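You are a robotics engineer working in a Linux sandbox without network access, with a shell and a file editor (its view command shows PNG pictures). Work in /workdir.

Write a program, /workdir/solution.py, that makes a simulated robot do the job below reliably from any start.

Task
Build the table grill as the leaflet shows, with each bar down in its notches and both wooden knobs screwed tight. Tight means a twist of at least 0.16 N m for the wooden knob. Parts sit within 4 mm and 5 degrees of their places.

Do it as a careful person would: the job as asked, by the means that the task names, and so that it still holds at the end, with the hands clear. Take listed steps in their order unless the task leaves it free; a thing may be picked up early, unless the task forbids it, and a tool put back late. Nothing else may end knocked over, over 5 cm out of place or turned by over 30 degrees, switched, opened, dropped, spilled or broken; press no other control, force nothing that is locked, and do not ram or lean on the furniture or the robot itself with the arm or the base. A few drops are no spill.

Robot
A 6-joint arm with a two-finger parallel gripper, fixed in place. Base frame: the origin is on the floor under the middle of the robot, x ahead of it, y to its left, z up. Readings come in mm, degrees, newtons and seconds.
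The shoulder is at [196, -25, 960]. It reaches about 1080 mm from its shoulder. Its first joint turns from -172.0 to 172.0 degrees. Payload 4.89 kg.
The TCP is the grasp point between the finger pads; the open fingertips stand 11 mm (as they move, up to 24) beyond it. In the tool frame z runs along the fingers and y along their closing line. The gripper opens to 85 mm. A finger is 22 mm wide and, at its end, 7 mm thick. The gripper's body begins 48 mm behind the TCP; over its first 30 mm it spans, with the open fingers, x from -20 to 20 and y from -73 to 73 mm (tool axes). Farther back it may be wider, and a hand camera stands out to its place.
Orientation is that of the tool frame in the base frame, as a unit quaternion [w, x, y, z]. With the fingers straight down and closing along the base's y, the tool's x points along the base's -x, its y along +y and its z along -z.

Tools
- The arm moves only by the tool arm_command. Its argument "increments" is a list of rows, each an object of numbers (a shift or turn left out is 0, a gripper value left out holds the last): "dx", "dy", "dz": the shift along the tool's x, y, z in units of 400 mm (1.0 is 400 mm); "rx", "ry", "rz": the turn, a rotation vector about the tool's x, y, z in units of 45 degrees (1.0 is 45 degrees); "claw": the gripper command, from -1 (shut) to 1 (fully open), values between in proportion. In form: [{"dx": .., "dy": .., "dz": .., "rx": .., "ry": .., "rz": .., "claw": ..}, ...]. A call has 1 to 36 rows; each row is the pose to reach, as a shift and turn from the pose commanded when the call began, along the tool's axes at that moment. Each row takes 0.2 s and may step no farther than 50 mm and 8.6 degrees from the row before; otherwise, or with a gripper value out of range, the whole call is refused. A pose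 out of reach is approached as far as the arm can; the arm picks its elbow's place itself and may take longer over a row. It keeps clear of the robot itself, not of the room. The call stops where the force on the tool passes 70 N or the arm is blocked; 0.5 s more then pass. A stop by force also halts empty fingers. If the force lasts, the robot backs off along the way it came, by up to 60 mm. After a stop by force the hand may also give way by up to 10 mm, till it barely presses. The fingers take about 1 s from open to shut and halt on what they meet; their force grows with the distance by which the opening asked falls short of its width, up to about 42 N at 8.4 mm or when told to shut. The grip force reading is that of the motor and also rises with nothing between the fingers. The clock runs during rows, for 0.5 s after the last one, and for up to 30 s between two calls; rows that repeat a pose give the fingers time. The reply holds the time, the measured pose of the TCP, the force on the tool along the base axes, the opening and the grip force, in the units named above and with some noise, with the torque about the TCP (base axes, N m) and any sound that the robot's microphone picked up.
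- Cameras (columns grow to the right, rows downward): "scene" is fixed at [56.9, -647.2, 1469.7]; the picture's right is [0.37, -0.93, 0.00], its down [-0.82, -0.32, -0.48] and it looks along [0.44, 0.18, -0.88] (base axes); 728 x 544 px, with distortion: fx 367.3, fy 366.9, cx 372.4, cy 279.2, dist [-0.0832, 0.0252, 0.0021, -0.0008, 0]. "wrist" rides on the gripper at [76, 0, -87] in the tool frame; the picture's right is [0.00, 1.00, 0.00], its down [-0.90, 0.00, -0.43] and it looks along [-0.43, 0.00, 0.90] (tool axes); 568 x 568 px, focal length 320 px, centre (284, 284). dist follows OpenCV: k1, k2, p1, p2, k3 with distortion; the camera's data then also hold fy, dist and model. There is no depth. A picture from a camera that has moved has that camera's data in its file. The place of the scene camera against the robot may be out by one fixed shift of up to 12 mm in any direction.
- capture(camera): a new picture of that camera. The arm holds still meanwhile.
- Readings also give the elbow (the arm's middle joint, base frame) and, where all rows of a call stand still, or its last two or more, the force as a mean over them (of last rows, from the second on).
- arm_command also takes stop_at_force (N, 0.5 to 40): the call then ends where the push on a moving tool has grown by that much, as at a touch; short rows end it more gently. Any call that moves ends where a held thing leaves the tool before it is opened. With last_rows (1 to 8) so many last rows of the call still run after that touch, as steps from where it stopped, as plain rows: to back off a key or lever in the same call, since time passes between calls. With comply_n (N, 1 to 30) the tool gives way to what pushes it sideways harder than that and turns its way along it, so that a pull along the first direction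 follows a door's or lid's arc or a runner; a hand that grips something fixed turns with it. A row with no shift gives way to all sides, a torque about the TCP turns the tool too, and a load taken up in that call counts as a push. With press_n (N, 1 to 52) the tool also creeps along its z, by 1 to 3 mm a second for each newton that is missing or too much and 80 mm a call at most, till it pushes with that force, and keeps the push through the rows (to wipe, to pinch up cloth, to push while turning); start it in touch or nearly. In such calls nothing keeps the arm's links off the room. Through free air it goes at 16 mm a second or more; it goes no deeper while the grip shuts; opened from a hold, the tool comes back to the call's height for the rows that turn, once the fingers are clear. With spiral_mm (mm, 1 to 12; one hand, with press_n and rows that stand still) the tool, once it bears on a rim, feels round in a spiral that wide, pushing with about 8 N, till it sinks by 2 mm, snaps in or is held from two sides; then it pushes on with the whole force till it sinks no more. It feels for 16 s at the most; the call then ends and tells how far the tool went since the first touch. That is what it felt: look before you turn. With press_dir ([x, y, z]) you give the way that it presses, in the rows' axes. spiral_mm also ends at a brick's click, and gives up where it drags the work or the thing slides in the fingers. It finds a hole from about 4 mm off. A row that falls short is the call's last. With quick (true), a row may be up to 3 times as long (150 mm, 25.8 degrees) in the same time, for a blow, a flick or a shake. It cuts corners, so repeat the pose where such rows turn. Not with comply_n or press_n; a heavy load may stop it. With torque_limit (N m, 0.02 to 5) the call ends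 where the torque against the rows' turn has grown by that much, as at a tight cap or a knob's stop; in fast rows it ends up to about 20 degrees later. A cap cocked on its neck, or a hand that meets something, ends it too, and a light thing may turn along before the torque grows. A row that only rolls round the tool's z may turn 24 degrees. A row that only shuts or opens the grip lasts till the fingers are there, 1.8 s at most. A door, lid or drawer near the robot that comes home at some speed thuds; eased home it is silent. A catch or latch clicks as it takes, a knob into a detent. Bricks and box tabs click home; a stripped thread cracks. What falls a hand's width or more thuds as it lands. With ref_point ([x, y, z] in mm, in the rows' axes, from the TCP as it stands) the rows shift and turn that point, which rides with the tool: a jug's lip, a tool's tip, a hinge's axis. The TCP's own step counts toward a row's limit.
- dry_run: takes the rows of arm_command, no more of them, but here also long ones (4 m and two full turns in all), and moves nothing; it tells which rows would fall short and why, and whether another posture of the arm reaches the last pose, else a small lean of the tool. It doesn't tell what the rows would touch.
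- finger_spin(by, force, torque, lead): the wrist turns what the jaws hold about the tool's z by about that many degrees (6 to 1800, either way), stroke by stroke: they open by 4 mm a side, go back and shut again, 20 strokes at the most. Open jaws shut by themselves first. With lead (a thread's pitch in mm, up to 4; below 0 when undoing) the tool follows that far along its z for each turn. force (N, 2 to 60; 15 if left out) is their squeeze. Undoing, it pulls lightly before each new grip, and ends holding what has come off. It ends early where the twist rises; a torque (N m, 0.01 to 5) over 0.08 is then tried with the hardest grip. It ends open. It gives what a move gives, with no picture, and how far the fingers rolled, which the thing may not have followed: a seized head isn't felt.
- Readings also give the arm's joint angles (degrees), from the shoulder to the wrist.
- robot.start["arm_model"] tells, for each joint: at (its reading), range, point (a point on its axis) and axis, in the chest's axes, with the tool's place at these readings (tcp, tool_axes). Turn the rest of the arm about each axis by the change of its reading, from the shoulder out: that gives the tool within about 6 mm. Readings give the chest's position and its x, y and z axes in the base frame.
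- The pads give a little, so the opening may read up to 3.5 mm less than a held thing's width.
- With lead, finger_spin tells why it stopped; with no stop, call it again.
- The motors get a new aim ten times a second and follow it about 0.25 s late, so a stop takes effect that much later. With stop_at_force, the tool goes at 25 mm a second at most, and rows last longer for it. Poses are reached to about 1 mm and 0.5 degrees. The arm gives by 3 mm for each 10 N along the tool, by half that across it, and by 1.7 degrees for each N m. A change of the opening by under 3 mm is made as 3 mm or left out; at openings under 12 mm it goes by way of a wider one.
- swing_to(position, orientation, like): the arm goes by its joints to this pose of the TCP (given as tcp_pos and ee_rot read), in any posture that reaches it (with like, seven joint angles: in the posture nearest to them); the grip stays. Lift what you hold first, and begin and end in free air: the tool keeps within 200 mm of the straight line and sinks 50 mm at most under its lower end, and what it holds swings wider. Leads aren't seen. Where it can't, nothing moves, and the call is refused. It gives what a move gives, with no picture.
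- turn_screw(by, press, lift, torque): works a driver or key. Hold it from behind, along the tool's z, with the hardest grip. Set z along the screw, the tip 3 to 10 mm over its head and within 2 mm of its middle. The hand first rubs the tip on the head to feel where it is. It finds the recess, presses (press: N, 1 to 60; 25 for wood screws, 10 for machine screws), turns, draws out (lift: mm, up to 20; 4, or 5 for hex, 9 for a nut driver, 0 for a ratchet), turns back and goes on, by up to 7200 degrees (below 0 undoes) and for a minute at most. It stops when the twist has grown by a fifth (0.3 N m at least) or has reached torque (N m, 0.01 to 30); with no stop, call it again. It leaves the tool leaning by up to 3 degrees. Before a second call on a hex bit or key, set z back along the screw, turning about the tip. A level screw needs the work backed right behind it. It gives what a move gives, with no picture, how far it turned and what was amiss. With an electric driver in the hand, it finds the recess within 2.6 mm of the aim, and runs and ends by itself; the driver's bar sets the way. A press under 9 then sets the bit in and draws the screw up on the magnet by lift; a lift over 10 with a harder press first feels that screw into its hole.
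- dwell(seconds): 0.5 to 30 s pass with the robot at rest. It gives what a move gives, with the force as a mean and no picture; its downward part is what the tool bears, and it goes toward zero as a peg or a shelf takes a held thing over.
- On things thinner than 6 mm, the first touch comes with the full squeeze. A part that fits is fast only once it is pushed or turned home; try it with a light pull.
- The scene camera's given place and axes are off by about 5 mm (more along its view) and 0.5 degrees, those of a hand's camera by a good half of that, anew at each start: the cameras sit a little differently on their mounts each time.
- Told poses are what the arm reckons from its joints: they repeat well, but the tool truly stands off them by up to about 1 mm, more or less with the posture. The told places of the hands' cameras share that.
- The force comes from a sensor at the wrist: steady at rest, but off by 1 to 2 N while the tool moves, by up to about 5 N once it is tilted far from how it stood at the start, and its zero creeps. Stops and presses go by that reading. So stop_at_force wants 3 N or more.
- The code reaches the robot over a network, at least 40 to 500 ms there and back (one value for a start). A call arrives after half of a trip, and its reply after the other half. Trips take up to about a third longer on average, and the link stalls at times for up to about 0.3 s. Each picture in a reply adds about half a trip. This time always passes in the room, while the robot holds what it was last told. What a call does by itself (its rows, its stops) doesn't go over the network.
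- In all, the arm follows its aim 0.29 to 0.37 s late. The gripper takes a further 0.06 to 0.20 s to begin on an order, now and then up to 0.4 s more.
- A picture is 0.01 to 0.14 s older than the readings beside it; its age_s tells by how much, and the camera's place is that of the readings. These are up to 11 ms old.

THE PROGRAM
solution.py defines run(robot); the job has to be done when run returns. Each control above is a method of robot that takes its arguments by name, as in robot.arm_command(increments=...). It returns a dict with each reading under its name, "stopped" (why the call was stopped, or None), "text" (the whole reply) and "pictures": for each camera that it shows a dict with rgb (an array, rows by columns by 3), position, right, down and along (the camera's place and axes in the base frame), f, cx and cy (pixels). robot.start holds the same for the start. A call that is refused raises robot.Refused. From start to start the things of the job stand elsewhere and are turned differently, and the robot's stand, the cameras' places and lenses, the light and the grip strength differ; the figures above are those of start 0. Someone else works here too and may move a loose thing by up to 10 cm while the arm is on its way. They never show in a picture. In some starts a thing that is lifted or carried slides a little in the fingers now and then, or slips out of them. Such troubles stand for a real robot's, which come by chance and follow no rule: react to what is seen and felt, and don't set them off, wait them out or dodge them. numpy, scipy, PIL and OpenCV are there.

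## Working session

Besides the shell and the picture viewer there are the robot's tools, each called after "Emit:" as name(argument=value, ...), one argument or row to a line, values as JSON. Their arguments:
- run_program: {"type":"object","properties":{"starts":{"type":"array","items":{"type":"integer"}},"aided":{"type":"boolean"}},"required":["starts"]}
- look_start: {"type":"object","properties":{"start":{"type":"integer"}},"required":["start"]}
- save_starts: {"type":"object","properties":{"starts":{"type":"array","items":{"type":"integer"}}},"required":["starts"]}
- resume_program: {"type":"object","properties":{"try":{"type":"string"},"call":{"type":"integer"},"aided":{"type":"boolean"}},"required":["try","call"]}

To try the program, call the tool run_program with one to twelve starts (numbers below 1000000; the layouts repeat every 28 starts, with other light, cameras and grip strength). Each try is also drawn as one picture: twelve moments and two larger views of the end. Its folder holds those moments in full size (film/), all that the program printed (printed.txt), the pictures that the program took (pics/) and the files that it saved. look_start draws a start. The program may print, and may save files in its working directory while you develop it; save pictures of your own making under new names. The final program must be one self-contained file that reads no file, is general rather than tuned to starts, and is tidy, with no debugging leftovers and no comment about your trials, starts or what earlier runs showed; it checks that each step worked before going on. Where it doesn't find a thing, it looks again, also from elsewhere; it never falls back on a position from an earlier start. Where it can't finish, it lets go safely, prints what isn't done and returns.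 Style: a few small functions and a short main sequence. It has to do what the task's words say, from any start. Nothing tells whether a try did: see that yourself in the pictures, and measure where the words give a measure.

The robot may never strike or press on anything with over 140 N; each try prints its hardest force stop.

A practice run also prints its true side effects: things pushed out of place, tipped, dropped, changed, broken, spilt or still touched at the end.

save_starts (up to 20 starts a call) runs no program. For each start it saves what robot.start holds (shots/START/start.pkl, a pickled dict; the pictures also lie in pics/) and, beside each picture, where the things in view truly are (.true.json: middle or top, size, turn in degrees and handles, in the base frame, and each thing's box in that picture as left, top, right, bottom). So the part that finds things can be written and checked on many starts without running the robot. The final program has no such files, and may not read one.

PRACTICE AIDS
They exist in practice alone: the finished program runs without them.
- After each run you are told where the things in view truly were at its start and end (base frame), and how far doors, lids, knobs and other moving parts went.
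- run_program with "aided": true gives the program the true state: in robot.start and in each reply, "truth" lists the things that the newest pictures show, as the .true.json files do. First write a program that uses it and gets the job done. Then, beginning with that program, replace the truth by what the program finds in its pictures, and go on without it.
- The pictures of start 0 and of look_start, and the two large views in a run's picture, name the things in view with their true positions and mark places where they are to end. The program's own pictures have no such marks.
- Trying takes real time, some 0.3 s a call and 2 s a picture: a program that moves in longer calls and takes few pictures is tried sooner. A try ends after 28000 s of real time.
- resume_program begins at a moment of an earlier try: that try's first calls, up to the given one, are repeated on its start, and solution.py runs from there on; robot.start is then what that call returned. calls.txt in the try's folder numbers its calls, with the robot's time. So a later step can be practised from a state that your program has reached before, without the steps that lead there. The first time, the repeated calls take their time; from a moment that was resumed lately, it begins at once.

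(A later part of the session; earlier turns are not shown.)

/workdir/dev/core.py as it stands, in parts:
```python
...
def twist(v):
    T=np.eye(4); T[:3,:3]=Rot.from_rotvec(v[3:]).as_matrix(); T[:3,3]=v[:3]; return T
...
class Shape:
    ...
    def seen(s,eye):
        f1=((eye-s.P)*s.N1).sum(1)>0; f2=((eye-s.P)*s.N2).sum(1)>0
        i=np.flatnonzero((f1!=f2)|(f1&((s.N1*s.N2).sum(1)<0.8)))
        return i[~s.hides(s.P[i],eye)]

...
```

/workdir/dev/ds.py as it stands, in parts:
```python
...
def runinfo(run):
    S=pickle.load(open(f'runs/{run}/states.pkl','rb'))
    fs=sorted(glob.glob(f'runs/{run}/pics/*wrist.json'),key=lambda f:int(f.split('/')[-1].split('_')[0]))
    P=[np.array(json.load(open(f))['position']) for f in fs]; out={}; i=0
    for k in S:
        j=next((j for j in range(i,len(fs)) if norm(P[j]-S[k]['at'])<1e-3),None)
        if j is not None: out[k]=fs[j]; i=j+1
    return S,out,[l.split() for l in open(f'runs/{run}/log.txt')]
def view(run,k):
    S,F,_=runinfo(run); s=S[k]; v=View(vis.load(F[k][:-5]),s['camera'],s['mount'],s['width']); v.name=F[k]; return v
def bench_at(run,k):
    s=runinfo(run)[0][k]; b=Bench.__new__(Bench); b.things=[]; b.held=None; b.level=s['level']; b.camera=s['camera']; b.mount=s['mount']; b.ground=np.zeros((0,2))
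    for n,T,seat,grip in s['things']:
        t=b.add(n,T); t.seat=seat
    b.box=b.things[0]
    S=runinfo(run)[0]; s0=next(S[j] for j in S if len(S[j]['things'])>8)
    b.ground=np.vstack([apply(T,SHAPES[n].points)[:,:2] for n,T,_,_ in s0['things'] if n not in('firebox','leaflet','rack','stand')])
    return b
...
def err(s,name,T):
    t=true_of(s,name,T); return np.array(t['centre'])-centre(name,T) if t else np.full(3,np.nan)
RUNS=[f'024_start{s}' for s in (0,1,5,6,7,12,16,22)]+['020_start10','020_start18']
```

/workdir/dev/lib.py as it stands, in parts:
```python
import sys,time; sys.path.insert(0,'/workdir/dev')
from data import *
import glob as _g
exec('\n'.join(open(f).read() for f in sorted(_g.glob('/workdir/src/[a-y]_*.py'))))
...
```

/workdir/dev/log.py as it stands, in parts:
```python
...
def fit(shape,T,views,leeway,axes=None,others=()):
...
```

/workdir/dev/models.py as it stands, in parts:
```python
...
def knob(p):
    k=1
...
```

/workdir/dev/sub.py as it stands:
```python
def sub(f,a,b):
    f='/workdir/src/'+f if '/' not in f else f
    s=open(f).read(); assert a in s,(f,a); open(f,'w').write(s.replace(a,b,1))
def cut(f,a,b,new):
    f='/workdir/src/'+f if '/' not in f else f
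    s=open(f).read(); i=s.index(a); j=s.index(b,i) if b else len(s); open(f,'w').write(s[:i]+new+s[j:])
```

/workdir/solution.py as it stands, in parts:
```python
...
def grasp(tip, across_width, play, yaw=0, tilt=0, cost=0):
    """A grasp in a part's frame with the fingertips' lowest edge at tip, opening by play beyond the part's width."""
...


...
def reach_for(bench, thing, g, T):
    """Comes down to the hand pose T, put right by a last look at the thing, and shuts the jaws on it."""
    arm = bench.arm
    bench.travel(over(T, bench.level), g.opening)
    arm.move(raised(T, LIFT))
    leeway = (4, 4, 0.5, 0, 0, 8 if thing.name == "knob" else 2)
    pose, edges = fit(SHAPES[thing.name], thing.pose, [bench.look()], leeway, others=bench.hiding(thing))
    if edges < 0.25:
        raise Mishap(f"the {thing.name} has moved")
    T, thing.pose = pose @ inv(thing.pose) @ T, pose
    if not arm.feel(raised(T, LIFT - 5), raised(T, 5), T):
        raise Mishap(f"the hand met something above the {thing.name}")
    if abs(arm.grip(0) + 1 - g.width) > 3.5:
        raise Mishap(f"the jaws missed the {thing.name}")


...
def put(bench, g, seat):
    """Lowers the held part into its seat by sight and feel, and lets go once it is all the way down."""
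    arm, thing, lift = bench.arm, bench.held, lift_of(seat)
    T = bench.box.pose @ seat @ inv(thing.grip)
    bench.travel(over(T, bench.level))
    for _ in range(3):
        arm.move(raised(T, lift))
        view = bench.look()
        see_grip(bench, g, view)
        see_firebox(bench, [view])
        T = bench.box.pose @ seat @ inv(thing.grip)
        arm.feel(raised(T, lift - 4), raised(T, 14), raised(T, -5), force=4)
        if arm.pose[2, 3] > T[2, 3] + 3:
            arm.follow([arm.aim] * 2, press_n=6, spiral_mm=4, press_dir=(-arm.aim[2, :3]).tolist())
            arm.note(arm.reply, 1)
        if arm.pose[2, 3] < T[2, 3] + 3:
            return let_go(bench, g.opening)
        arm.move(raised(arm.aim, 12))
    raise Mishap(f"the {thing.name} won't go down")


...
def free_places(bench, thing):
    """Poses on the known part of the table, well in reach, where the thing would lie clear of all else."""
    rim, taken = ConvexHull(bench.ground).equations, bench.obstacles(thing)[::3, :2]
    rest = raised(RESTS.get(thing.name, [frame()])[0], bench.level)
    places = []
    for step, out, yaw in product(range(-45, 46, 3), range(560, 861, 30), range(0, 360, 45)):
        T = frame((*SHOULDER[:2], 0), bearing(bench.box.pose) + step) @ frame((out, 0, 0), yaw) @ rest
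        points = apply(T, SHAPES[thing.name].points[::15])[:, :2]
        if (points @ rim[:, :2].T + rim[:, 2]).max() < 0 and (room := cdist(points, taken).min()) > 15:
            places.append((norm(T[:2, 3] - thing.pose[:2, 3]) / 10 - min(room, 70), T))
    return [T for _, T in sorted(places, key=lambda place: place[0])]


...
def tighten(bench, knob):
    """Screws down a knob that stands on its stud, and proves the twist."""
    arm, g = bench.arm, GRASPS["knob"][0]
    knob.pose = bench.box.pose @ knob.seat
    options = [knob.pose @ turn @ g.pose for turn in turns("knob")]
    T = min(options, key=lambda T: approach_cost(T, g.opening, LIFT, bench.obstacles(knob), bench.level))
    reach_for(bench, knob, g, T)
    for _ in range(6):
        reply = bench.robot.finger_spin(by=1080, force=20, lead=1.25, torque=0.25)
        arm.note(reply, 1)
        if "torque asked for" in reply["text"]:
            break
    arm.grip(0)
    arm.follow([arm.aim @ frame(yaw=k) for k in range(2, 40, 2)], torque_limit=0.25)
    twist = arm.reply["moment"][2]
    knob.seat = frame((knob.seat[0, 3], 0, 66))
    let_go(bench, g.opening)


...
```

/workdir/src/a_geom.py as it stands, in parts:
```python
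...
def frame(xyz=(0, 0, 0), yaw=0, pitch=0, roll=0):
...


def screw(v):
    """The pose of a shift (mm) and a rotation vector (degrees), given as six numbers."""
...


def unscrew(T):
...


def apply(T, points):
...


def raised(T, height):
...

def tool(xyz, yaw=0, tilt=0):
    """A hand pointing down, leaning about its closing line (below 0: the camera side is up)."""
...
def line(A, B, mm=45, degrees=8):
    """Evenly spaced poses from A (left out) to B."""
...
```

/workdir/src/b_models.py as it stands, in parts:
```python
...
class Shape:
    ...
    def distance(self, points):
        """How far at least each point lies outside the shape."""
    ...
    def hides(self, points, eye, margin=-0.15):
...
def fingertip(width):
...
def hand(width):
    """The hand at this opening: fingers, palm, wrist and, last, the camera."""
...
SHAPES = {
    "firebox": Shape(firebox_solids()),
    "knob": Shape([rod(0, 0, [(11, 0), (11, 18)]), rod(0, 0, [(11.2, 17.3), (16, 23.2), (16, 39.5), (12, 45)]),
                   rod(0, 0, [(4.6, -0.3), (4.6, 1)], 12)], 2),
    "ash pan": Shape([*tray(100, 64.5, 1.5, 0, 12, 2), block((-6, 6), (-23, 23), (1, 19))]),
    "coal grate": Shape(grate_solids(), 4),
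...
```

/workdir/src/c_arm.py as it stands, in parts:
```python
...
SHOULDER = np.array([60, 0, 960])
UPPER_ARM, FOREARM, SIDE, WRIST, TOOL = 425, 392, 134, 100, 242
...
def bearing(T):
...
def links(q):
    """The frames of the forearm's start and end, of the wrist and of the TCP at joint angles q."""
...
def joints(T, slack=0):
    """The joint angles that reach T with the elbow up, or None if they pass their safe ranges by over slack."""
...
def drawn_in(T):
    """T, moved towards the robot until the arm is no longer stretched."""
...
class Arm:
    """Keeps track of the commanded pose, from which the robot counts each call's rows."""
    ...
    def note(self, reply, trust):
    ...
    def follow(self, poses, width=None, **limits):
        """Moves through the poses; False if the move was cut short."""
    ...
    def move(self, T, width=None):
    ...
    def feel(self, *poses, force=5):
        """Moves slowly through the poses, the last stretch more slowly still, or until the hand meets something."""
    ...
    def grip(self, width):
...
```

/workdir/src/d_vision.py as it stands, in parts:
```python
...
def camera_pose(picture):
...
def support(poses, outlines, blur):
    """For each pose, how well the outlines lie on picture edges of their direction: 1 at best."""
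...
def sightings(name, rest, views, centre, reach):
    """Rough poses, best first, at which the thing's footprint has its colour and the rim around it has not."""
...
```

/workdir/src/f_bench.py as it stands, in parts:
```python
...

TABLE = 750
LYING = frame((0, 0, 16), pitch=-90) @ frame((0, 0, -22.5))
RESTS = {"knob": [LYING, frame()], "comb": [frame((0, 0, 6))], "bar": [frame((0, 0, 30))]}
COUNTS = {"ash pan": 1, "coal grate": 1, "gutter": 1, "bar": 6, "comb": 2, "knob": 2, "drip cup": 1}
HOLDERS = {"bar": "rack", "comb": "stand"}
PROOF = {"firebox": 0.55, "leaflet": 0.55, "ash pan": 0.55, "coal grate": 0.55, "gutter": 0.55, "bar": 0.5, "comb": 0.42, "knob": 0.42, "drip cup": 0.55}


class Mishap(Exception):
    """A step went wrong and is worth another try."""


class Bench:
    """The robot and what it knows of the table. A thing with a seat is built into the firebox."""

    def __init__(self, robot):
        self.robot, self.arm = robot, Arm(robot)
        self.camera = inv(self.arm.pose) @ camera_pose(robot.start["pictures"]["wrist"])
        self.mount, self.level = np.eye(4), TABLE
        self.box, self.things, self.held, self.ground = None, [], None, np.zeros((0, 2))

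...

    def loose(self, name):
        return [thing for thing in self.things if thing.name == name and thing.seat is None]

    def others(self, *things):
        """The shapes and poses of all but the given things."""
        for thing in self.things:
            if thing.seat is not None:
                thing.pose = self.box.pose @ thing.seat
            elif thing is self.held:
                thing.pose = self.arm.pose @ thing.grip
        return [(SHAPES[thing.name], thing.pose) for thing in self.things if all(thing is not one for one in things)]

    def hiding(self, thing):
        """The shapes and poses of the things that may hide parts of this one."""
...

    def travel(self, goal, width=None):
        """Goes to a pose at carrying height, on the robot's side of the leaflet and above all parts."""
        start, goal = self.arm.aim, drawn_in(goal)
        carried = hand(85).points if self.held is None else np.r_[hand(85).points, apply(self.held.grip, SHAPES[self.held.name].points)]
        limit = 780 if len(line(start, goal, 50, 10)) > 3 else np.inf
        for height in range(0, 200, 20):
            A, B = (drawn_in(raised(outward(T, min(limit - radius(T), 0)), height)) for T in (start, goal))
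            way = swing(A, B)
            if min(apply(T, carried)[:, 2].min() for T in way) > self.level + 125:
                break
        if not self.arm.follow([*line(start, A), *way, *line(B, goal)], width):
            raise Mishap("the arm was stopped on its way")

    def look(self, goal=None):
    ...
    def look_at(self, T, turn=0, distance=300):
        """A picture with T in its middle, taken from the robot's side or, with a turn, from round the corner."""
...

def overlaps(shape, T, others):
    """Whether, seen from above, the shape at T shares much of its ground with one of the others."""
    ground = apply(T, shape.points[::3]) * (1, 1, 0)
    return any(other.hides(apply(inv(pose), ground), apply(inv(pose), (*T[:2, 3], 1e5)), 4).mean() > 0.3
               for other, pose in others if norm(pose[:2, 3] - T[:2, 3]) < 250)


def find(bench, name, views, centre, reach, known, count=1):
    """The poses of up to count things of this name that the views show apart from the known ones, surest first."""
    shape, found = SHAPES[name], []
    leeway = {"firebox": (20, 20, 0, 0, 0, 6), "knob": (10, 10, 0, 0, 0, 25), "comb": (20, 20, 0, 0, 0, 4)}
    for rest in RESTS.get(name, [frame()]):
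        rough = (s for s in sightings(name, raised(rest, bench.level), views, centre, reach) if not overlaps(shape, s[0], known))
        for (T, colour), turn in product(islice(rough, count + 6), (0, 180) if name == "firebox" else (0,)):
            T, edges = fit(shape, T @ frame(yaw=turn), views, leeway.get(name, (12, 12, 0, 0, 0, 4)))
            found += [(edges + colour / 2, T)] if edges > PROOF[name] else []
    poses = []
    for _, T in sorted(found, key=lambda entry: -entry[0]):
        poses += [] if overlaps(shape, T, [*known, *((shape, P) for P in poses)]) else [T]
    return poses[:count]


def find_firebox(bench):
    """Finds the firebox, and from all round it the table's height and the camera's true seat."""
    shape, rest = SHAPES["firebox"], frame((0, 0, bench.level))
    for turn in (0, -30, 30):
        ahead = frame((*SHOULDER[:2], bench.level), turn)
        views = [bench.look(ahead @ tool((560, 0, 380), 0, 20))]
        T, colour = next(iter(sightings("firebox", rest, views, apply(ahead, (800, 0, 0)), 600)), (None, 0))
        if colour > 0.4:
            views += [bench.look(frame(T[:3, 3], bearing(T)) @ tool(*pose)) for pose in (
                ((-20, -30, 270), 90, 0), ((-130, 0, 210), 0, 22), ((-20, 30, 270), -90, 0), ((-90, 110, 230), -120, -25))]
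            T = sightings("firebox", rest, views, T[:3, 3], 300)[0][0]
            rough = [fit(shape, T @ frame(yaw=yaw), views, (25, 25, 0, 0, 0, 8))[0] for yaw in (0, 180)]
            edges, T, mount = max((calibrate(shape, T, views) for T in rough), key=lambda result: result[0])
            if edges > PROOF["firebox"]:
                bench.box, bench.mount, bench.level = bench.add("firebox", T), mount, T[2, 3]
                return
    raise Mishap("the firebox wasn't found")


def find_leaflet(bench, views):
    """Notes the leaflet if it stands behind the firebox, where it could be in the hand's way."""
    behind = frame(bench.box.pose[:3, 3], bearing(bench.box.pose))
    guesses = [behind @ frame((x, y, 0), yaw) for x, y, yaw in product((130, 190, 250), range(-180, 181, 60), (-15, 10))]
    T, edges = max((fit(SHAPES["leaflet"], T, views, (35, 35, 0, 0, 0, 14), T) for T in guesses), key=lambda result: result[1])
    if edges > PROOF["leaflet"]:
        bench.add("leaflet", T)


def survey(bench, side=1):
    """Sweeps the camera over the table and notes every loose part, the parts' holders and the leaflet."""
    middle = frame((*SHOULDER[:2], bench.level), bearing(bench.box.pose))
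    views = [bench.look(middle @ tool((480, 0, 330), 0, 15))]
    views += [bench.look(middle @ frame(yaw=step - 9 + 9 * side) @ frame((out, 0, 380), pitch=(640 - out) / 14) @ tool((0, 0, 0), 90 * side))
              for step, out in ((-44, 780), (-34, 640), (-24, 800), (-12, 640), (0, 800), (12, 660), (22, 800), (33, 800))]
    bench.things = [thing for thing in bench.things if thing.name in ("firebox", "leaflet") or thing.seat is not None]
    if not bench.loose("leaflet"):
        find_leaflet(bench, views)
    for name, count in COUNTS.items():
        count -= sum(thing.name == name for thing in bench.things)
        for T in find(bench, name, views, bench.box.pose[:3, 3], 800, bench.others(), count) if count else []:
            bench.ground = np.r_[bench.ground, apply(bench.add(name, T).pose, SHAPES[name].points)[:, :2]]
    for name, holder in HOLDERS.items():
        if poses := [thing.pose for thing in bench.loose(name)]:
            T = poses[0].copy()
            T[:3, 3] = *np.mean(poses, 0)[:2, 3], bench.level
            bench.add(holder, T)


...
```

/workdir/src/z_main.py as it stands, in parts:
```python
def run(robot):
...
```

```bash
cd /workdir; cat dev/p1.py dev/p2.py | cut -c1-260; cat dev/data.py | cut -c1-200 | head -30
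```

```text
from lib import *
def layout(s):
    t=json.load(open(f'/workdir/shots/{s}/pics/000_scene.true.json'))['things']
    th=[pose_from_truth(x) for x in t if x['name'] in NAMES and x['name']!='leaflet']
    B=[T for n,T in th if n=='firebox'][0]
    for n,m,z in(('rack','bar',30),('stand','comb',6)):
        P=[T for k,T in th if k==m]; T=P[0].copy(); T[:3,3]=np.mean([p[:3,3] for p in P],0)-(0,0,z); th.append((n,T))
    return th,B
def cloud(th): return np.vstack([apply(T,SHAPES[n].skin) for n,T in th])
def job(s):
    th,B=layout(s); t=time.time()
    th=[x for x in th if x[0] not in('knob','ash pan')]+[('knob',B@frame((x,0,66))) for x in(-158,158)]
    G=[T for n,T in th if n=='coal grate'][0]; obs=cloud(th); out=f'{s} r={np.hypot(G[0,3]-60,G[1,3]):.0f} '
    for twist in (0,10,20,30):
        best=(np.inf,)
        for g in GRASPS['coal grate']:
          for sg in({-1,1} if twist else {1}):
            for turn in turns('coal grate'):
                T=G@turn@frame(yaw=sg*twist)@g.pose
                c=approach_cost(T,g.opening+twist/2,32,obs,750)
                if c<best[0]: best=(c,g.width,np.degrees(np.arccos(-T[2,2])),clearance(T,g.opening,cloud([x for x in th if x[0]!='coal grate']),750))
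        out+=f'| tw{twist} '+' '.join('%.0f'%b for b in best)
        if best[0]<np.inf: break
    return out+f' t={time.time()-t:.1f}'
if __name__=='__main__':
    from multiprocessing import Pool
    print('\n'.join(Pool(2).map(job,range(28))))
from p1 import *
def ok(B,spots,lean=0): return all(joints(tool(p,bearing(B),lean)) is not None for p in apply(B,spots))
K=[(x,0,150) for x in(-158,158)]
for s in range(28):
    th,B=layout(s); C=[(0,y,170) for y in(-96,50)]
    if ok(outward(B,3),K) and ok(outward(B,3),C,6): continue
    combs=np.vstack([apply(T,SHAPES[n].points) for n,T in th if n=='comb'])[:,:2]
    near=np.vstack([apply(T,SHAPES[n].points) for n,T in th if n not in('firebox','comb','stand')])[:,:2]
    out=f'{s}: rot {(np.degrees(np.arctan2(B[1,0],B[0,0]))-bearing(B))%180-90:.0f} '
    for rot in (0,8,16,24,-8):
        R=B@frame(yaw=rot)
        a=next(d for d in range(0,200,5) if ok(outward(R,3-d),K)); b=next(d for d in range(0,200,5) if ok(outward(R,3-d),C,6))
        P=outward(R,-max(a,b)); o=apply(P,SHAPES['firebox'].points[::2])[:,:2]; g=apply(P,[(x,-108,0) for x in range(-20,21,5)]+[(x,70,0) for x in range(-20,21,5)])[:,:2]
        out+=f"| {rot}: k{a} c{b} gap {cdist(o,combs).min():.0f},{cdist(g,combs).min():.0f},{cdist(o,near).min():.0f} "
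    print(out)
import json,glob,numpy as np,cv2,sys
sys.path.insert(0,'/workdir/dev')
import vis
np.set_printoptions(precision=2,suppress=True,linewidth=200)
from scipy.spatial.transform import Rotation as Rot
def fr(xyz=(0,0,0),yaw=0,pitch=0,roll=0):
    T=np.eye(4); T[:3,:3]=Rot.from_euler('ZYX',[yaw,pitch,roll],degrees=True).as_matrix(); T[:3,3]=xyz; return T
NAMES={'grill firebox':'firebox','wooden knob':'knob','ash pan':'ash pan','coal grate':'coal grate','drip cup':'drip cup','fat gutter':'gutter','notched comb':'comb','grill bar':'bar','leaflet':'leafl
def pose_from_truth(t):
    n=NAMES[t['name']]; c=t['centre']; T=fr((c[0],c[1],t['foot_top_z'][0]),t['yaw'])
    if n=='firebox': T=T@fr((0,24.5,0))
    if n=='leaflet': T=T@fr((0,-96.5,0),90)
    if n=='knob' and t['tilt']>45: T=fr(c,t['yaw'])@fr(pitch=-90)@fr((0,0,-22.5))
    return n,T
def truth(run): return [pose_from_truth(t) for t in json.load(open(run+'/truth.json')) if t['name'] in NAMES]
def pics(run): return [vis.load(f) for f in sorted(glob.glob(run+'/pics/*wrist.png'))]
RUNS=sorted(glob.glob('/workdir/runs/01[34]_start*'))
```

```bash
cd /workdir; export OMP_NUM_THREADS=1; cat > dev/g3.py <<'E'
from ds import *
def job(run):
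    S,F,L=runinfo(run); ks=list(S); out=[]; done=0
    for i,k in enumerate(ks[:-1]):
        n=sum(t[2] is not None for t in S[k]['things'])
        if n>done:
            done=n; new=[j for j,t in enumerate(S[k]['things']) if t[2] is not None and (j>=len(S[ks[i-1]]['things']) or S[ks[i-1]]['things'][j][2] is None)][0]
            name=S[k]['things'][new][0]; k2=ks[i+(2 if name=='knob' else 1)]
            b=bench_at(run,k2); th=b.things[new]; vs=[view(run,k2)] if name=='knob' else [view(run,k),view(run,k2)]
            if name=='comb': th.seat=th.seat+frame((0,0,1))-np.eye(4) if run<'024' else th.seat
            b.box.pose,eb=fit(SHAPES['firebox'],b.box.pose,vs,(4,4,.3,0,0,1.5),others=b.hiding(b.box)); hid=b.hiding(th); sh=SHAPES[name]
            _,e0=fit(sh,th.pose,vs,(.7,.7,.7,.7,.7,.7),others=hid)
            T,e1=fit(sh,th.pose,vs,(5,5,5,4,4,4),others=hid)
            off=unscrew(inv(frame(sh.middle))@inv(th.pose)@T@frame(sh.middle)); off[5]*=name not in('knob','drip cup')
            out.append((name,run[2]+run[9:],eb,e0,e1,off,err(S[k2],name,th.pose)))
    return out
from multiprocessing import Pool
R=sum(Pool(2).map(job,RUNS+['023_start10']*0),[])
for name in COUNTS:
    r=[x for x in R if x[0]==name]; print(name,len(r),'box min %.2f'%min(x[2] for x in r),'e0',np.percentile([x[3]*100 for x in r],[0,10,50,100]),'gain',np.percentile([(x[4]-x[3])*100 for x in r],[0,50,90,100]),'mean',np.median([x[5] for x in r],0))
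    for x in r:
        if norm(x[5][:3])>3 or norm(x[5][3:])>4 or x[4]-x[3]>.1: print('     ',x[1],'%.2f %.2f'%x[3:5],x[5],'true',x[6])
E
time python3 dev/g3.py
```

```text
ash pan 10 box min 0.72 e0 [75.9 76.  82.  86.4] gain [-2.5 -0.   1.5  3.2] mean [-0.7  0.3  0.8  0.4  0.1 -0. ]
coal grate 8 box min 0.73 e0 [59.1 59.8 62.5 64.4] gain [-1.2 -0.6  0.5  1.5] mean [-0.8 -0.5  0.2 -0.2 -0.  -0. ]
gutter 2 box min 0.70 e0 [68.3 69.8 76.  83.7] gain [-0.2  6.7 12.3 13.7] mean [-1.9 -0.1  2.4 -0.1  1.1 -0.2]
      010 0.68 0.82 [-3.5 -0.6  5.1 -0.1  2.5 -0.2] true [-0.4  2.9  5. ]
bar 47 box min 0.48 e0 [ 7.5 18.6 79.1 84.9] gain [-4.4 -0.5 16.4 29.9] mean [-0.4  0.1 -0.  -0.2  0.2  0. ]
      40 0.10 0.29 [ 4.8 -1.7 -0.7  5.3 -0.9  3.5] true [ -1.4  -4.1 -13. ]
      40 0.17 0.43 [-6.5 -1.5 -0.9 -2.4 11.6 -0.1] true [ -1.2  -4.8 -12.9]
      40 0.20 0.39 [-5.8  0.1 -6.5  0.6  2.7 -0.6] true [  1.9   1.2 -13.1]
      40 0.12 0.27 [-7.3 -1.3 -1.8  2.5 -1.7 -0.4] true [  3.2   4.4 -13.1]
      40 0.07 0.25 [ 8.9 -1.7 -0.8  6.8 -2.1  0.7] true [ -1.8  -5.2 -13.1]
      40 0.15 0.45 [-5.5 -1.7 -6.2  0.1  2.8 -0.4] true [ -1.4  -3.7 -12.8]
      422 0.73 0.69 [-0.  -0.5  0.2  0.2  4.2  0.2] true [ 0.5 -1.  -1.6]
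comb 18 box min 0.70 e0 [51.5 56.3 63.7 69.7] gain [-2.2 -0.4  0.2  0.5] mean [ 0.1  0.2 -0.1  0.   0.  -0. ]
knob 20 box min 0.73 e0 [51.9 58.7 64.7 70.4] gain [-4.1 -0.1  2.8  4. ] mean [ 0.1  0.8 -1.1 -0.4  0.4  0. ]
      40 0.70 0.69 [-3.6  2.1 -1.5 -0.5  1.3  0. ] true [1.2 1.8 1.3]
      40 0.56 0.57 [ 4.5  3.5 -5.  -1.8  1.5  0. ] true [1.5 0.5 1.7]
      41 0.67 0.70 [ 5.8 -3.8 -4.8  0.4 -0.  -0. ] true [-0.8  2.  -0.5]
      46 0.68 0.69 [-4.4  2.2 -2.5  0.1  0.9 -0. ] true [ 0.8 -0.1 -0.3]
      46 0.60 0.62 [ 5.8  5.  -6.1  0.4  1.3 -0. ] true [-0.2 -0.9  0.1]
      412 0.52 0.53 [ 3.3  2.6 -3.  -0.6  0.  -0. ] true [ 0.7 -1.5  0.6]
      416 0.61 0.65 [-3.5  2.2 -2.8 -0.3  0.4 -0. ] true [-1.4 -1.  -0.1]
      416 0.62 0.62 [ 2.9  2.1 -2.6 -0.5  0.8  0. ] true [-1.7 -1.  -0.3]
      422 0.70 0.70 [-3.9  2.6 -3.3 -0.4  0.2  0. ] true [ 0.9  0.5 -0.4]
drip cup 10 box min 0.70 e0 [85.5 86.1 87.7 92.1] gain [-1.2 -0.4  0.4  2.1] mean [ 0.2 -0.1  1.4  0.8 -0.   0. ]
real	0m35.416s
user	1m1.256s
sys	0m0.478s
```

```bash
cd /workdir; cp -r src src_old; cat > src/e_plan.py <<'E'

# ---------------------------------------------------------------- grasps

LIFT = 38
LEANS = (0, 10, -10, 20, -20, -30, 30, -38, 38, -45, -50, -55)
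SLOPE = np.degrees(np.arctan2(74.4 - 69, 100))
STEPS = [
    *(("knob", frame((x, 0, 66))) for x in (-157.8, 157.8)),
    ("ash pan", frame((0, 0, 32))),
    ("coal grate", frame((0, 0, 53))),
    ("drip cup", frame((0, -97.2, 28))),
    ("gutter", frame((0, -97, 68))),
    ("comb", frame((0, -50, 59))),
    ("comb", frame((0, 50, 64.4))),
    *(("bar", frame((x, 0, 92), roll=SLOPE)) for x in (-95, -57, -19, 19, 57, 95)),
]


class Grasp:
    """A hand pose in a part's frame (or in base), given by the fingertips, with the jaws open by play beyond width."""

    def __init__(self, tip, width, play, yaw=0, tilt=0, cost=0, base=frame()):
        self.pose = base @ tool(tip, yaw, tilt) @ frame((0, 0, -fingertip(width)))
        self.width, self.opening, self.cost = width, width + play, cost


def dip(tilt):
    """How far the corner of a leaning fingertip hangs below its middle."""
    return 11 * abs(np.sin(np.radians(tilt)))


def round_grasps(height, width, tilts):
    """Grasps across an upright cylinder, which also serve when it lies on its side."""
    return [Grasp(apply(frame((0, 0, height), pitch=-tilt), (0, 0, -8)), width, play, 0, tilt, 20 - play)
            for tilt in tilts for play in (18, 10)]


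def handle_grasps(height, thickness, length):
    return [Grasp((0, 0, height + dip(tilt)), width, 15, yaw, tilt, cost)
            for width, yaw, cost in ((thickness, 90, 0), (length, 0, 10)) for tilt in LEANS]


GRASPS = {
    "firebox": [Grasp((0, 68.5, 68), 3, 11)],
    "knob": round_grasps(31, 32, (0, -60, -52, -70, 60, 52, 70, 90, -90, 110, -110, 125)),
    "ash pan": handle_grasps(4.5, 12, 46),
    "coal grate": handle_grasps(6.5, 14.4, 39),
    "drip cup": [*(Grasp((0, 0, 16 + abs(tilt) / 6), 36, 14, 0, tilt) for tilt in LEANS[:6]), *round_grasps(20, 36, (45, -45, 60, -60, 90, -90))],
    "gutter": [Grasp((x, 0, max(z, 5 + dip(tilt))), 22, play, 0, tilt, abs(x) / 2) for x in (0, 25, -25, -50, -70)
               for z, play in ((5, 8), (12.5, 7)) for tilt in LEANS[:8]],
    "comb": [Grasp((x, 0, z), 4, 10, 0, tilt, abs(x) / 2 + z - 28) for z in (28, 41) for x in (0, 38, -38) for tilt in LEANS[:5]],
    # Only the fingertips fit between two bars. A bar that has rolled over is taken by a flank and the far rim.
    "bar": [*(Grasp((0, y, 18.3 + abs(tilt) / 8), 24.4, 6, 90, tilt, abs(y) / 2) for y in (0, 20, -20) for tilt in LEANS[:6]),
            *(Grasp((9.3, 0, 1.2 + dip(tilt)), 22, 6.5, yaw, tilt, 20, frame((0, 0, 6), pitch=-roll))
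              for roll in (41, 49, 33) for yaw in (90, -90) for tilt in (0, 10, -10))],
}
SLANTS = {"comb": (3, 6), "gutter": (3, 6)}


def turns(name):
    """The turns about its upright axis that leave a part looking the same."""
    return [frame(yaw=yaw) for yaw in range(0, 360, 15 if name in ("knob", "drip cup") else 180)]


def clearance(T, width, obstacles, level):
    """The least gap between the hand or the wrist at T and the obstacle points or the table."""
    q = joints(T, 7)
    if q is None:
        return -99
    elbow, end, wrist, _ = links(q)
    bones = np.r_[np.linspace(elbow[:3, 3], end[:3, 3], 9)[4:], apply(wrist, [(0, 0, 25), (0, 0, -30)]),
                  apply(end, [(0, -10, 0), (0, 60, 0), (-25, SIDE, 0), (40, SIDE, 0)])]
    near = apply(inv(T), obstacles)
    near = near[norm(near - (0, 0, -60), axis=1) < 150]
    low = bones[bones[:, 2] < obstacles[:, 2].max() + 70]
    gaps = [hand(round(width)).distance(near), apply(T, hand(round(width)).points)[:, 2] - level,
            bones[:, 2] - level - 55, cdist(low, obstacles[::5]).ravel() - 55]
    return np.concatenate(gaps).min()


def over(T, level):
    """The pose at carrying height above T."""
    return drawn_in(raised(T, max(level + 195 - T[2, 3], 0)))


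def backed(T, distance):
    """The hand pose T, drawn upward in the plane of the pads."""
    up = np.array([0, 0, 1]) - T[2, 1] * T[:3, 1]
    return frame(distance * up / norm(up)) @ T


def approach_cost(T, width, lift, obstacles, level):
    """How awkward it is to come down to the hand pose T from lift above it; infinite if that can't be done."""
    if T[2, 2] > -0.3 or joints(T) is None or joints(raised(T, lift)) is None or joints(over(T, level), 3) is None:
        return np.inf
    gap = np.inf
    for P in (T, backed(T, LIFT / 2), *line(raised(T, lift), over(T, level), 60), raised(T, lift)):
        if (gap := min(gap, clearance(P, width, obstacles, level))) < 0.4:
            return np.inf
    lean, slant = np.degrees([np.arccos(-T[2, 2] * 0.99999), abs(np.arcsin(T[2, 1]))])
    return lean + 3 * slant + 3 * max(10 - gap, 0) + abs(joints(T)[5]) / 20


def ways(name, poses, obstacles, level, grasps=None, lift=LIFT):
    """For each grasp that works on a part at one of the poses: the least cost of coming there, and that hand pose."""
    found = {}
    for g in GRASPS[name] if grasps is None else grasps:
        options = [pose @ turn @ g.pose for pose in poses for turn in turns(name)]
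        costs = [approach_cost(T, g.opening, lift, obstacles, level) for T in options]
        if min(costs) < np.inf:
            found[g] = min(costs), options[np.argmin(costs)]
    return found


def best_way(here, there):
    """The least awkward grasp that works at both ends, and the hand poses there, or None."""
    g = min((g for g in here if g in there), key=lambda g: g.cost + here[g][0] + there[g][0], default=None)
    return g and (g, here[g][1], there[g][1])


def lift_of(seat):
    """How far above its seat a part hangs clear of the firebox and of what is on it."""
    return max(118 - seat[2, 3], LIFT)


def ways_to_seat(name, box, seat, obstacles, level):
    """A knob is first stood on its stud. A comb or the gutter may go in a little aslant, and then rights itself."""
    pivot, seat = frame(0.6 * SHAPES[name].middle), raised(seat, 8 * (name == "knob"))
    slants = (0, 3, -3, 6, -6) if name in ("comb", "gutter") else (0,)
    return ways(name, [box @ seat @ pivot @ frame(roll=slant) @ inv(pivot) for slant in slants], obstacles, level, lift=lift_of(seat))
E
sed -i '/^SLANTS/d' src/e_plan.py
python3 - <<'E'
import sys; sys.path.insert(0,'dev')
from sub import *
f='f_bench.py'
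cut(f,'TABLE = 750','class Mishap','''TABLE = 750
COUNTS = {"ash pan": 1, "coal grate": 1, "gutter": 1, "bar": 6, "comb": 2, "knob": 2, "drip cup": 1}
HOLDERS = {"bar": "rack", "comb": "stand"}
RESTS = {"knob": [frame((22.5, 0, 16), pitch=-90), frame()], "comb": [frame((0, 0, 6))], "bar": [frame((0, 0, 30))]}
FALLEN = {"bar": [frame(pitch=41) @ frame((0, 0, -6)), frame((0, 0, -6))], "drip cup": [frame((15.5, 0, 18), pitch=-90)]}
PROOF = {"bar": 0.5, "comb": 0.42, "knob": 0.42}


''')
cut(f,'class Bench','    def loose','''class Thing:
    """Something on the table. It has a seat while it is built into the firebox, and a grip while it is held."""

    def __init__(self, name, pose):
        self.name, self.shape, self.pose = name, SHAPES[name], pose
        self.seat = self.grasp = self.grip = self.source = None
        self.views, self.checked = [], False


class Bench:
    """The robot and what it knows of the table."""

    def __init__(self, robot):
        self.robot, self.arm = robot, Arm(robot)
        self.camera = inv(self.arm.pose) @ camera_pose(robot.start["pictures"]["wrist"])
        self.mount, self.level = np.eye(4), TABLE
        self.box, self.things, self.held, self.ground = None, [], None, np.zeros((0, 2))

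    def add(self, name, pose):
        self.things.append(Thing(name, pose))
        return self.things[-1]

''')
cut(f,'    def others','    def travel','''    def seated(self, seat):
        return next((thing for thing in self.things if thing.seat is seat), None)

    def others(self, *things):
        """The shapes and poses of all but the given things."""
        for thing in self.things:
            if thing.seat is not None:
                thing.pose = self.box.pose @ thing.seat
            elif thing is self.held:
                thing.pose = self.arm.pose @ thing.grip
        return [(thing.shape, thing.pose) for thing in self.things if thing not in things]

    def hiding(self, thing):
        """The shapes and poses of the things that may hide parts of this one."""
        return [(shape, T) for shape, T in self.others(thing) if shape is not SHAPES["rack"] and norm((T - thing.pose)[:2, 3]) < 300]

    def obstacles(self, *things):
        return np.vstack([apply(T, shape.skin) for shape, T in self.others(self.held, *things)])

    def fit(self, thing, views, leeway, axes=None):
        hiding = self.hiding(thing)
        return fit(thing.shape, thing.pose, views, leeway, axes, hiding)

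    def rise(self):
        if not self.arm.move(over(self.arm.aim, self.level)):
            raise Mishap("the arm was stopped as it rose")

''')
sub(f,'apply(self.held.grip, SHAPES[self.held.name].points)','apply(self.held.grip, self.held.shape.points)')
cut(f,'def overlaps','def find_firebox','''def overlaps(shape, T, others):
    """Whether, seen from above, the shape at T shares much of its ground with one of the others, holders aside."""
    ground = apply(T, shape.points[::3]) * (1, 1, 0)
    return any(other.hides(apply(inv(pose), ground), apply(inv(pose), (*T[:2, 3], 1e5)), 4).mean() > 0.3 for other, pose in others
               if norm(pose[:2, 3] - T[:2, 3]) < 250 and other not in (SHAPES["rack"], SHAPES["stand"]))


def find(bench, name, views, centre, reach, known, count=1, fallen=False):
    """The poses of up to count things of this name that the views show apart from the known ones, surest first."""
    shape, found = SHAPES[name], []
    leeway = {"firebox": (20, 20, 0, 0, 0, 6), "knob": (10, 10, 0, 0, 0, 25), "drip cup": (10, 10, 0, 0, 0, 25), "comb": (20, 20, 0, 0, 0, 4)}
    for rest in RESTS.get(name, [frame()]) + FALLEN.get(name, []) * fallen:
        rough = (s for s in sightings(name, raised(rest, bench.level), views, centre, reach) if not overlaps(shape, s[0], known))
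        for (T, colour), turn in product(islice(rough, count + 6), (0, 180) if name == "firebox" or fallen else (0,)):
            middle = frame(apply(T, shape.middle))
            T, edges = fit(shape, middle @ frame(yaw=turn) @ inv(middle) @ T, views, leeway.get(name, (12, 12, 0, 0, 0, 4)))
            found += [(edges + colour / 2, T)] if edges > PROOF.get(name, 0.55) else []
    poses = []
    for _, T in sorted(found, key=lambda entry: -entry[0]):
        poses += [] if overlaps(shape, T, [*known, *((shape, P) for P in poses)]) else [T]
    return poses[:count]


''')
sub(f,'edges > PROOF["firebox"]','edges > 0.55'); sub(f,'edges > PROOF["leaflet"]','edges > 0.55')
cut(f,'def survey',None,'''def missing(bench):
    counts = {name: count - sum(thing.name == name for thing in bench.things) for name, count in COUNTS.items()}
    return {name: count for name, count in counts.items() if count}


def survey(bench, side):
    """Sweeps the camera over the table and notes the missing parts, the parts' holders and the leaflet."""
    middle = frame((*SHOULDER[:2], bench.level), bearing(bench.box.pose))
    views = [bench.look(middle @ tool((480, 0, 330), 0, 15))]
    for step, out in ((-44, 780), (-34, 640), (-24, 800), (-12, 640), (0, 800), (12, 660), (22, 800), (33, 800)):
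        spot = middle @ frame(yaw=step - 9 + 9 * side) @ frame((out, 0, 380), pitch=(640 - out) / 14)
        views.append(bench.look(spot @ tool((0, 0, 0), 90 * side)))
    if not bench.loose("leaflet"):
        find_leaflet(bench, views)
    begun = any(thing.checked for thing in bench.things)
    for name, count in missing(bench).items():
        for T in find(bench, name, views, bench.box.pose[:3, 3], 800, bench.others(), count, begun):
            bench.ground = np.r_[bench.ground, apply(T, bench.add(name, T).shape.points)[:, :2]]
    for name, holder in HOLDERS.items():
        if (poses := [thing.pose for thing in bench.loose(name)]) and not begun:
            bench.things = [thing for thing in bench.things if thing.name != holder]
            bench.add(holder, frame((*np.mean(poses, 0)[:2, 3], bench.level), unscrew(poses[0])[5]))


def tumbled(bench, thing, views):
    """The likeliest pose of a part that has tipped over or shifted about where it was, and its support."""
    shape, long = thing.shape, np.argmax(np.ptp(thing.shape.points, axis=0))
    axes, hiding = thing.pose @ frame(shape.middle), bench.hiding(thing)
    leeway = np.r_[8, 8, 8, np.where(np.arange(3) == long, 10, 4)]
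    guesses = [axes @ screw(np.r_[0, 0, 0, np.eye(3)[long] * roll]) @ inv(axes) @ thing.pose for roll in range(-60, 61, 20)]
    results = [fit(shape, raised(T, height), views, leeway, raised(axes, height), hiding) for T in guesses for height in (0, 8)]
    return max(results, key=lambda result: result[1])


def sight(bench, thing):
    """Looks at a loose part from nearby, and all round for it if it isn't as it was. Tells whether it was seen."""
    thing.views, proof = [bench.look_at(thing.pose)], PROOF.get(thing.name, 0.55)
    T, edges = bench.fit(thing, thing.views, (6, 6, 0, 0, 0, 12 if thing.name in ("knob", "drip cup") else 4))
    if edges < proof or thing.source is not None:
        thing.views += [bench.look_at(thing.pose, turn) for turn in (-80, 80)]
        poses = find(bench, thing.name, thing.views, thing.pose[:3, 3], 330, bench.others(thing), fallen=True)
        results = [fit(thing.shape, T, thing.views, (2, 2, 1, 1, 1, 2), others=bench.hiding(thing)) for T in poses]
        T, edges = max([*results, tumbled(bench, thing, thing.views)], key=lambda result: result[1])
    if edges > proof:
        thing.pose, thing.source = T, None
    return edges > proof


def sighted(bench, name):
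    """Yields the loose parts of this name as they are seen, nearest first. Where they aren't, the table is searched anew."""
    for side in (1, -1, None):
        lost = []
        for thing in sorted(bench.loose(name), key=lambda thing: norm((thing.pose - bench.box.pose)[:2, 3])):
            if sight(bench, thing):
                yield thing
            else:
                lost.append(thing)
        if side and (lost or name in missing(bench)):
            bench.things = [thing for thing in bench.things if thing not in lost]
            survey(bench, side)
        else:
            return


def see_firebox(bench, views):
    """Updates the firebox's pose from the views. If it has been moved, it is sought anew."""
    box = bench.box
    T, edges = bench.fit(box, views, (4, 4, 0.3, 0, 0, 1.5))
    if edges < 0.45:
        bench.rise()
        views = [bench.look_at(box.pose, turn, 380) for turn in (-80, 0, 80)]
        box.pose = next(iter(find(bench, "firebox", views, box.pose[:3, 3], 400, [])), box.pose)
        raise Mishap("the firebox isn't where it was")
    box.pose = T
''')
E
cat > src/g_hands.py <<'E'

# ---------------------------------------------------------------- handling

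def reach_for(bench, thing, g, T):
    """Comes down to the hand pose T, put right by a last look at the thing, and shuts the jaws on it."""
    arm = bench.arm
    bench.travel(over(backed(T, LIFT), bench.level), g.opening)
    arm.move(backed(T, LIFT))
    views, leeway = [bench.look()], (4, 4, 0.5, 0, 0, 8 if thing.name == "knob" else 2)
    if bench.fit(thing, views, leeway)[1] < 0.35:
        raise Mishap(f"the {thing.name} has moved")
    pose = bench.fit(thing, views + thing.views, leeway)[0]
    T, thing.pose, thing.views = pose @ inv(thing.pose) @ T, pose, []
    if not arm.feel(backed(T, LIFT - 5), backed(T, 5), T) and arm.pose[2, 3] > T[2, 3] + 2:
        raise Mishap(f"the hand met something above the {thing.name}")
    thing.grasp, thing.source = g, thing.pose
    if abs(arm.grip(0) + 1 - g.width) > 3.5:
        let_go(bench, g.opening)
        raise Mishap(f"the jaws missed the {thing.name}")


def take(bench, thing, g, T):
    reach_for(bench, thing, g, T)
    arm = bench.arm
    bench.held, thing.grip = thing, inv(g.pose)
    clear = raised(arm.aim, max(lift_of(inv(bench.box.pose) @ thing.pose), LIFT) if False else LIFT)
    if not arm.follow([*line(arm.aim, clear, 10), *line(clear, over(arm.aim, bench.level))]):
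        raise Mishap(f"the {thing.name} didn't come up")


def see_grip(bench, view):
    """Notes if the held part has plainly slid in the jaws."""
    thing = bench.held
    axes = view.tcp @ frame((0, 0, fingertip(thing.grasp.width) - 8))
    (_, kept), (T, slid) = (fit(thing.shape, view.tcp @ thing.grip, [view], (mm, 0.5, mm, 0.5, mm, 0.5), axes) for mm in (0.5, 7))
    if slid > kept + 0.12:
        thing.grip = inv(view.tcp) @ T


def let_go(bench, width):
    arm = bench.arm
    arm.grip(width)
    bench.held = None
    arm.follow(line(arm.aim, backed(arm.aim, LIFT), 10))


def put(bench, seat):
    """Lowers the held part into its seat by sight and feel, and lets go once it is all the way down."""
    arm, thing, lift = bench.arm, bench.held, lift_of(seat)
    T = bench.box.pose @ seat @ inv(thing.grip)
    bench.travel(over(T, bench.level))
    for _ in range(3):
        if not arm.move(raised(T, lift)) or not bench.holding():
            break
        view = bench.look()
        see_grip(bench, view)
        see_firebox(bench, [view])
        T = bench.box.pose @ seat @ inv(thing.grip)
        arm.feel(raised(T, lift - 4), raised(T, 14), raised(T, -5), force=4)
        if arm.pose[2, 3] > T[2, 3] + 3 and thing.name != "bar" and bench.holding():
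            arm.follow([arm.aim] * 2, press_n=6, spiral_mm=4, press_dir=(-arm.aim[2, :3]).tolist())
            arm.note(arm.reply, 1)
        if arm.pose[2, 3] < T[2, 3] + (8 if thing.name == "bar" else 3) and bench.holding():
            return let_go(bench, thing.grasp.opening)
        arm.move(raised(arm.aim, 12))
    raise Mishap(f"the {thing.name} didn't go into its seat")


def set_down(bench, place):
    """Lowers the held part at that place till it stands on something, and lets go."""
    arm, thing = bench.arm, bench.held
    T = place @ inv(thing.grip)
    bench.travel(over(T, bench.level))
    arm.move(raised(T, LIFT))
    arm.feel(raised(T, 10), raised(T, -6))
    thing.pose = place
    let_go(bench, thing.grasp.opening)


def free_hand(bench):
    """Empties and lifts the hand. A part that it still holds goes back to where it was taken from."""
    thing = bench.held
    if thing and not bench.holding():
        thing.pose = bench.arm.pose @ thing.grip
        thing.pose[2, 3], bench.held = thing.source[2, 3], None
        if norm((thing.pose - thing.source)[:2, 3]) < 30:
            thing.pose = thing.source
    elif thing:
        bench.rise()
        set_down(bench, thing.source)
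    bench.rise()


def free_places(bench, thing):
    """Poses on the known part of the table, well in reach, where the thing would lie clear of all else."""
    rim, taken = ConvexHull(bench.ground).equations, bench.obstacles(thing)[::3, :2]
    rest = raised(RESTS.get(thing.name, [frame()])[0], bench.level)
    places = []
    for step, out, yaw in product(range(-45, 46, 3), range(560, 861, 30), range(0, 360, 45)):
        T = frame((*SHOULDER[:2], 0), bearing(bench.box.pose) + step) @ frame((out, 0, 0), yaw) @ rest
        points = apply(T, thing.shape.points[::15])[:, :2]
        beyond = (points @ rim[:, :2].T + rim[:, 2]).max()
        if beyond < 0.3 * np.ptp(points, axis=0).min() and (room := cdist(points, taken).min()) > 15:
            places.append((norm(T[:2, 3] - thing.pose[:2, 3]) / 10 - min(room, 70) + 2 * max(beyond, 0), T))
    return [T for _, T in sorted(places, key=lambda place: place[0])]


def detour(bench, thing, goals):
    """A way to lay the part where a grasp that also works at its seat can take it. The jaws may come askew and turn it."""
    name, obstacles = thing.name, bench.obstacles(thing)
    places = free_places(bench, thing)[:40] if goals and name not in HOLDERS else []
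    for skew in (0, 10, 20, 30):
        starts = ways(name, [thing.pose @ frame(yaw=yaw) for yaw in {skew, -skew}], obstacles, bench.level)
        for place in places:
            way = best_way(starts, ways(name, [place], obstacles, bench.level, starts))
            if way and ways(name, [place], obstacles, bench.level, goals):
                return way


def bring(bench, name, seat):
    """Takes the next part of this name to its seat, or, if no one grasp does for that, part of the way."""
    for thing in sighted(bench, name):
        obstacles = bench.obstacles(thing)
        goals = ways_to_seat(name, bench.box.pose, seat, obstacles, bench.level)
        direct = best_way(ways(name, [thing.pose], obstacles, bench.level, goals), goals)
        if way := direct or detour(bench, thing, goals):
            g, start, goal = way
            take(bench, thing, g, start)
            if not direct:
                return set_down(bench, goal @ inv(g.pose))
            put(bench, inv(bench.box.pose) @ goal @ inv(g.pose))
            thing.seat, thing.views = seat, [bench.look()]
            return
    raise Mishap(f"no {name} could be found and grasped")


def tighten(bench, knob):
    """Screws down a knob that stands on its stud, and proves the twist."""
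    arm, g = bench.arm, GRASPS["knob"][0]
    hold = ways("knob", [bench.box.pose @ raised(knob.seat, 8)], bench.obstacles(knob), bench.level, GRASPS["knob"][:2])
    if not hold:
        raise Mishap("the knob is out of reach")
    g, T, _ = best_way(hold, hold)
    bench.travel(over(T, bench.level), g.opening)
    arm.move(raised(T, LIFT))
    see_firebox(bench, [bench.look()])
    arm.feel(raised(T, 5), T)
E
echo
```

```text
(no output)
```

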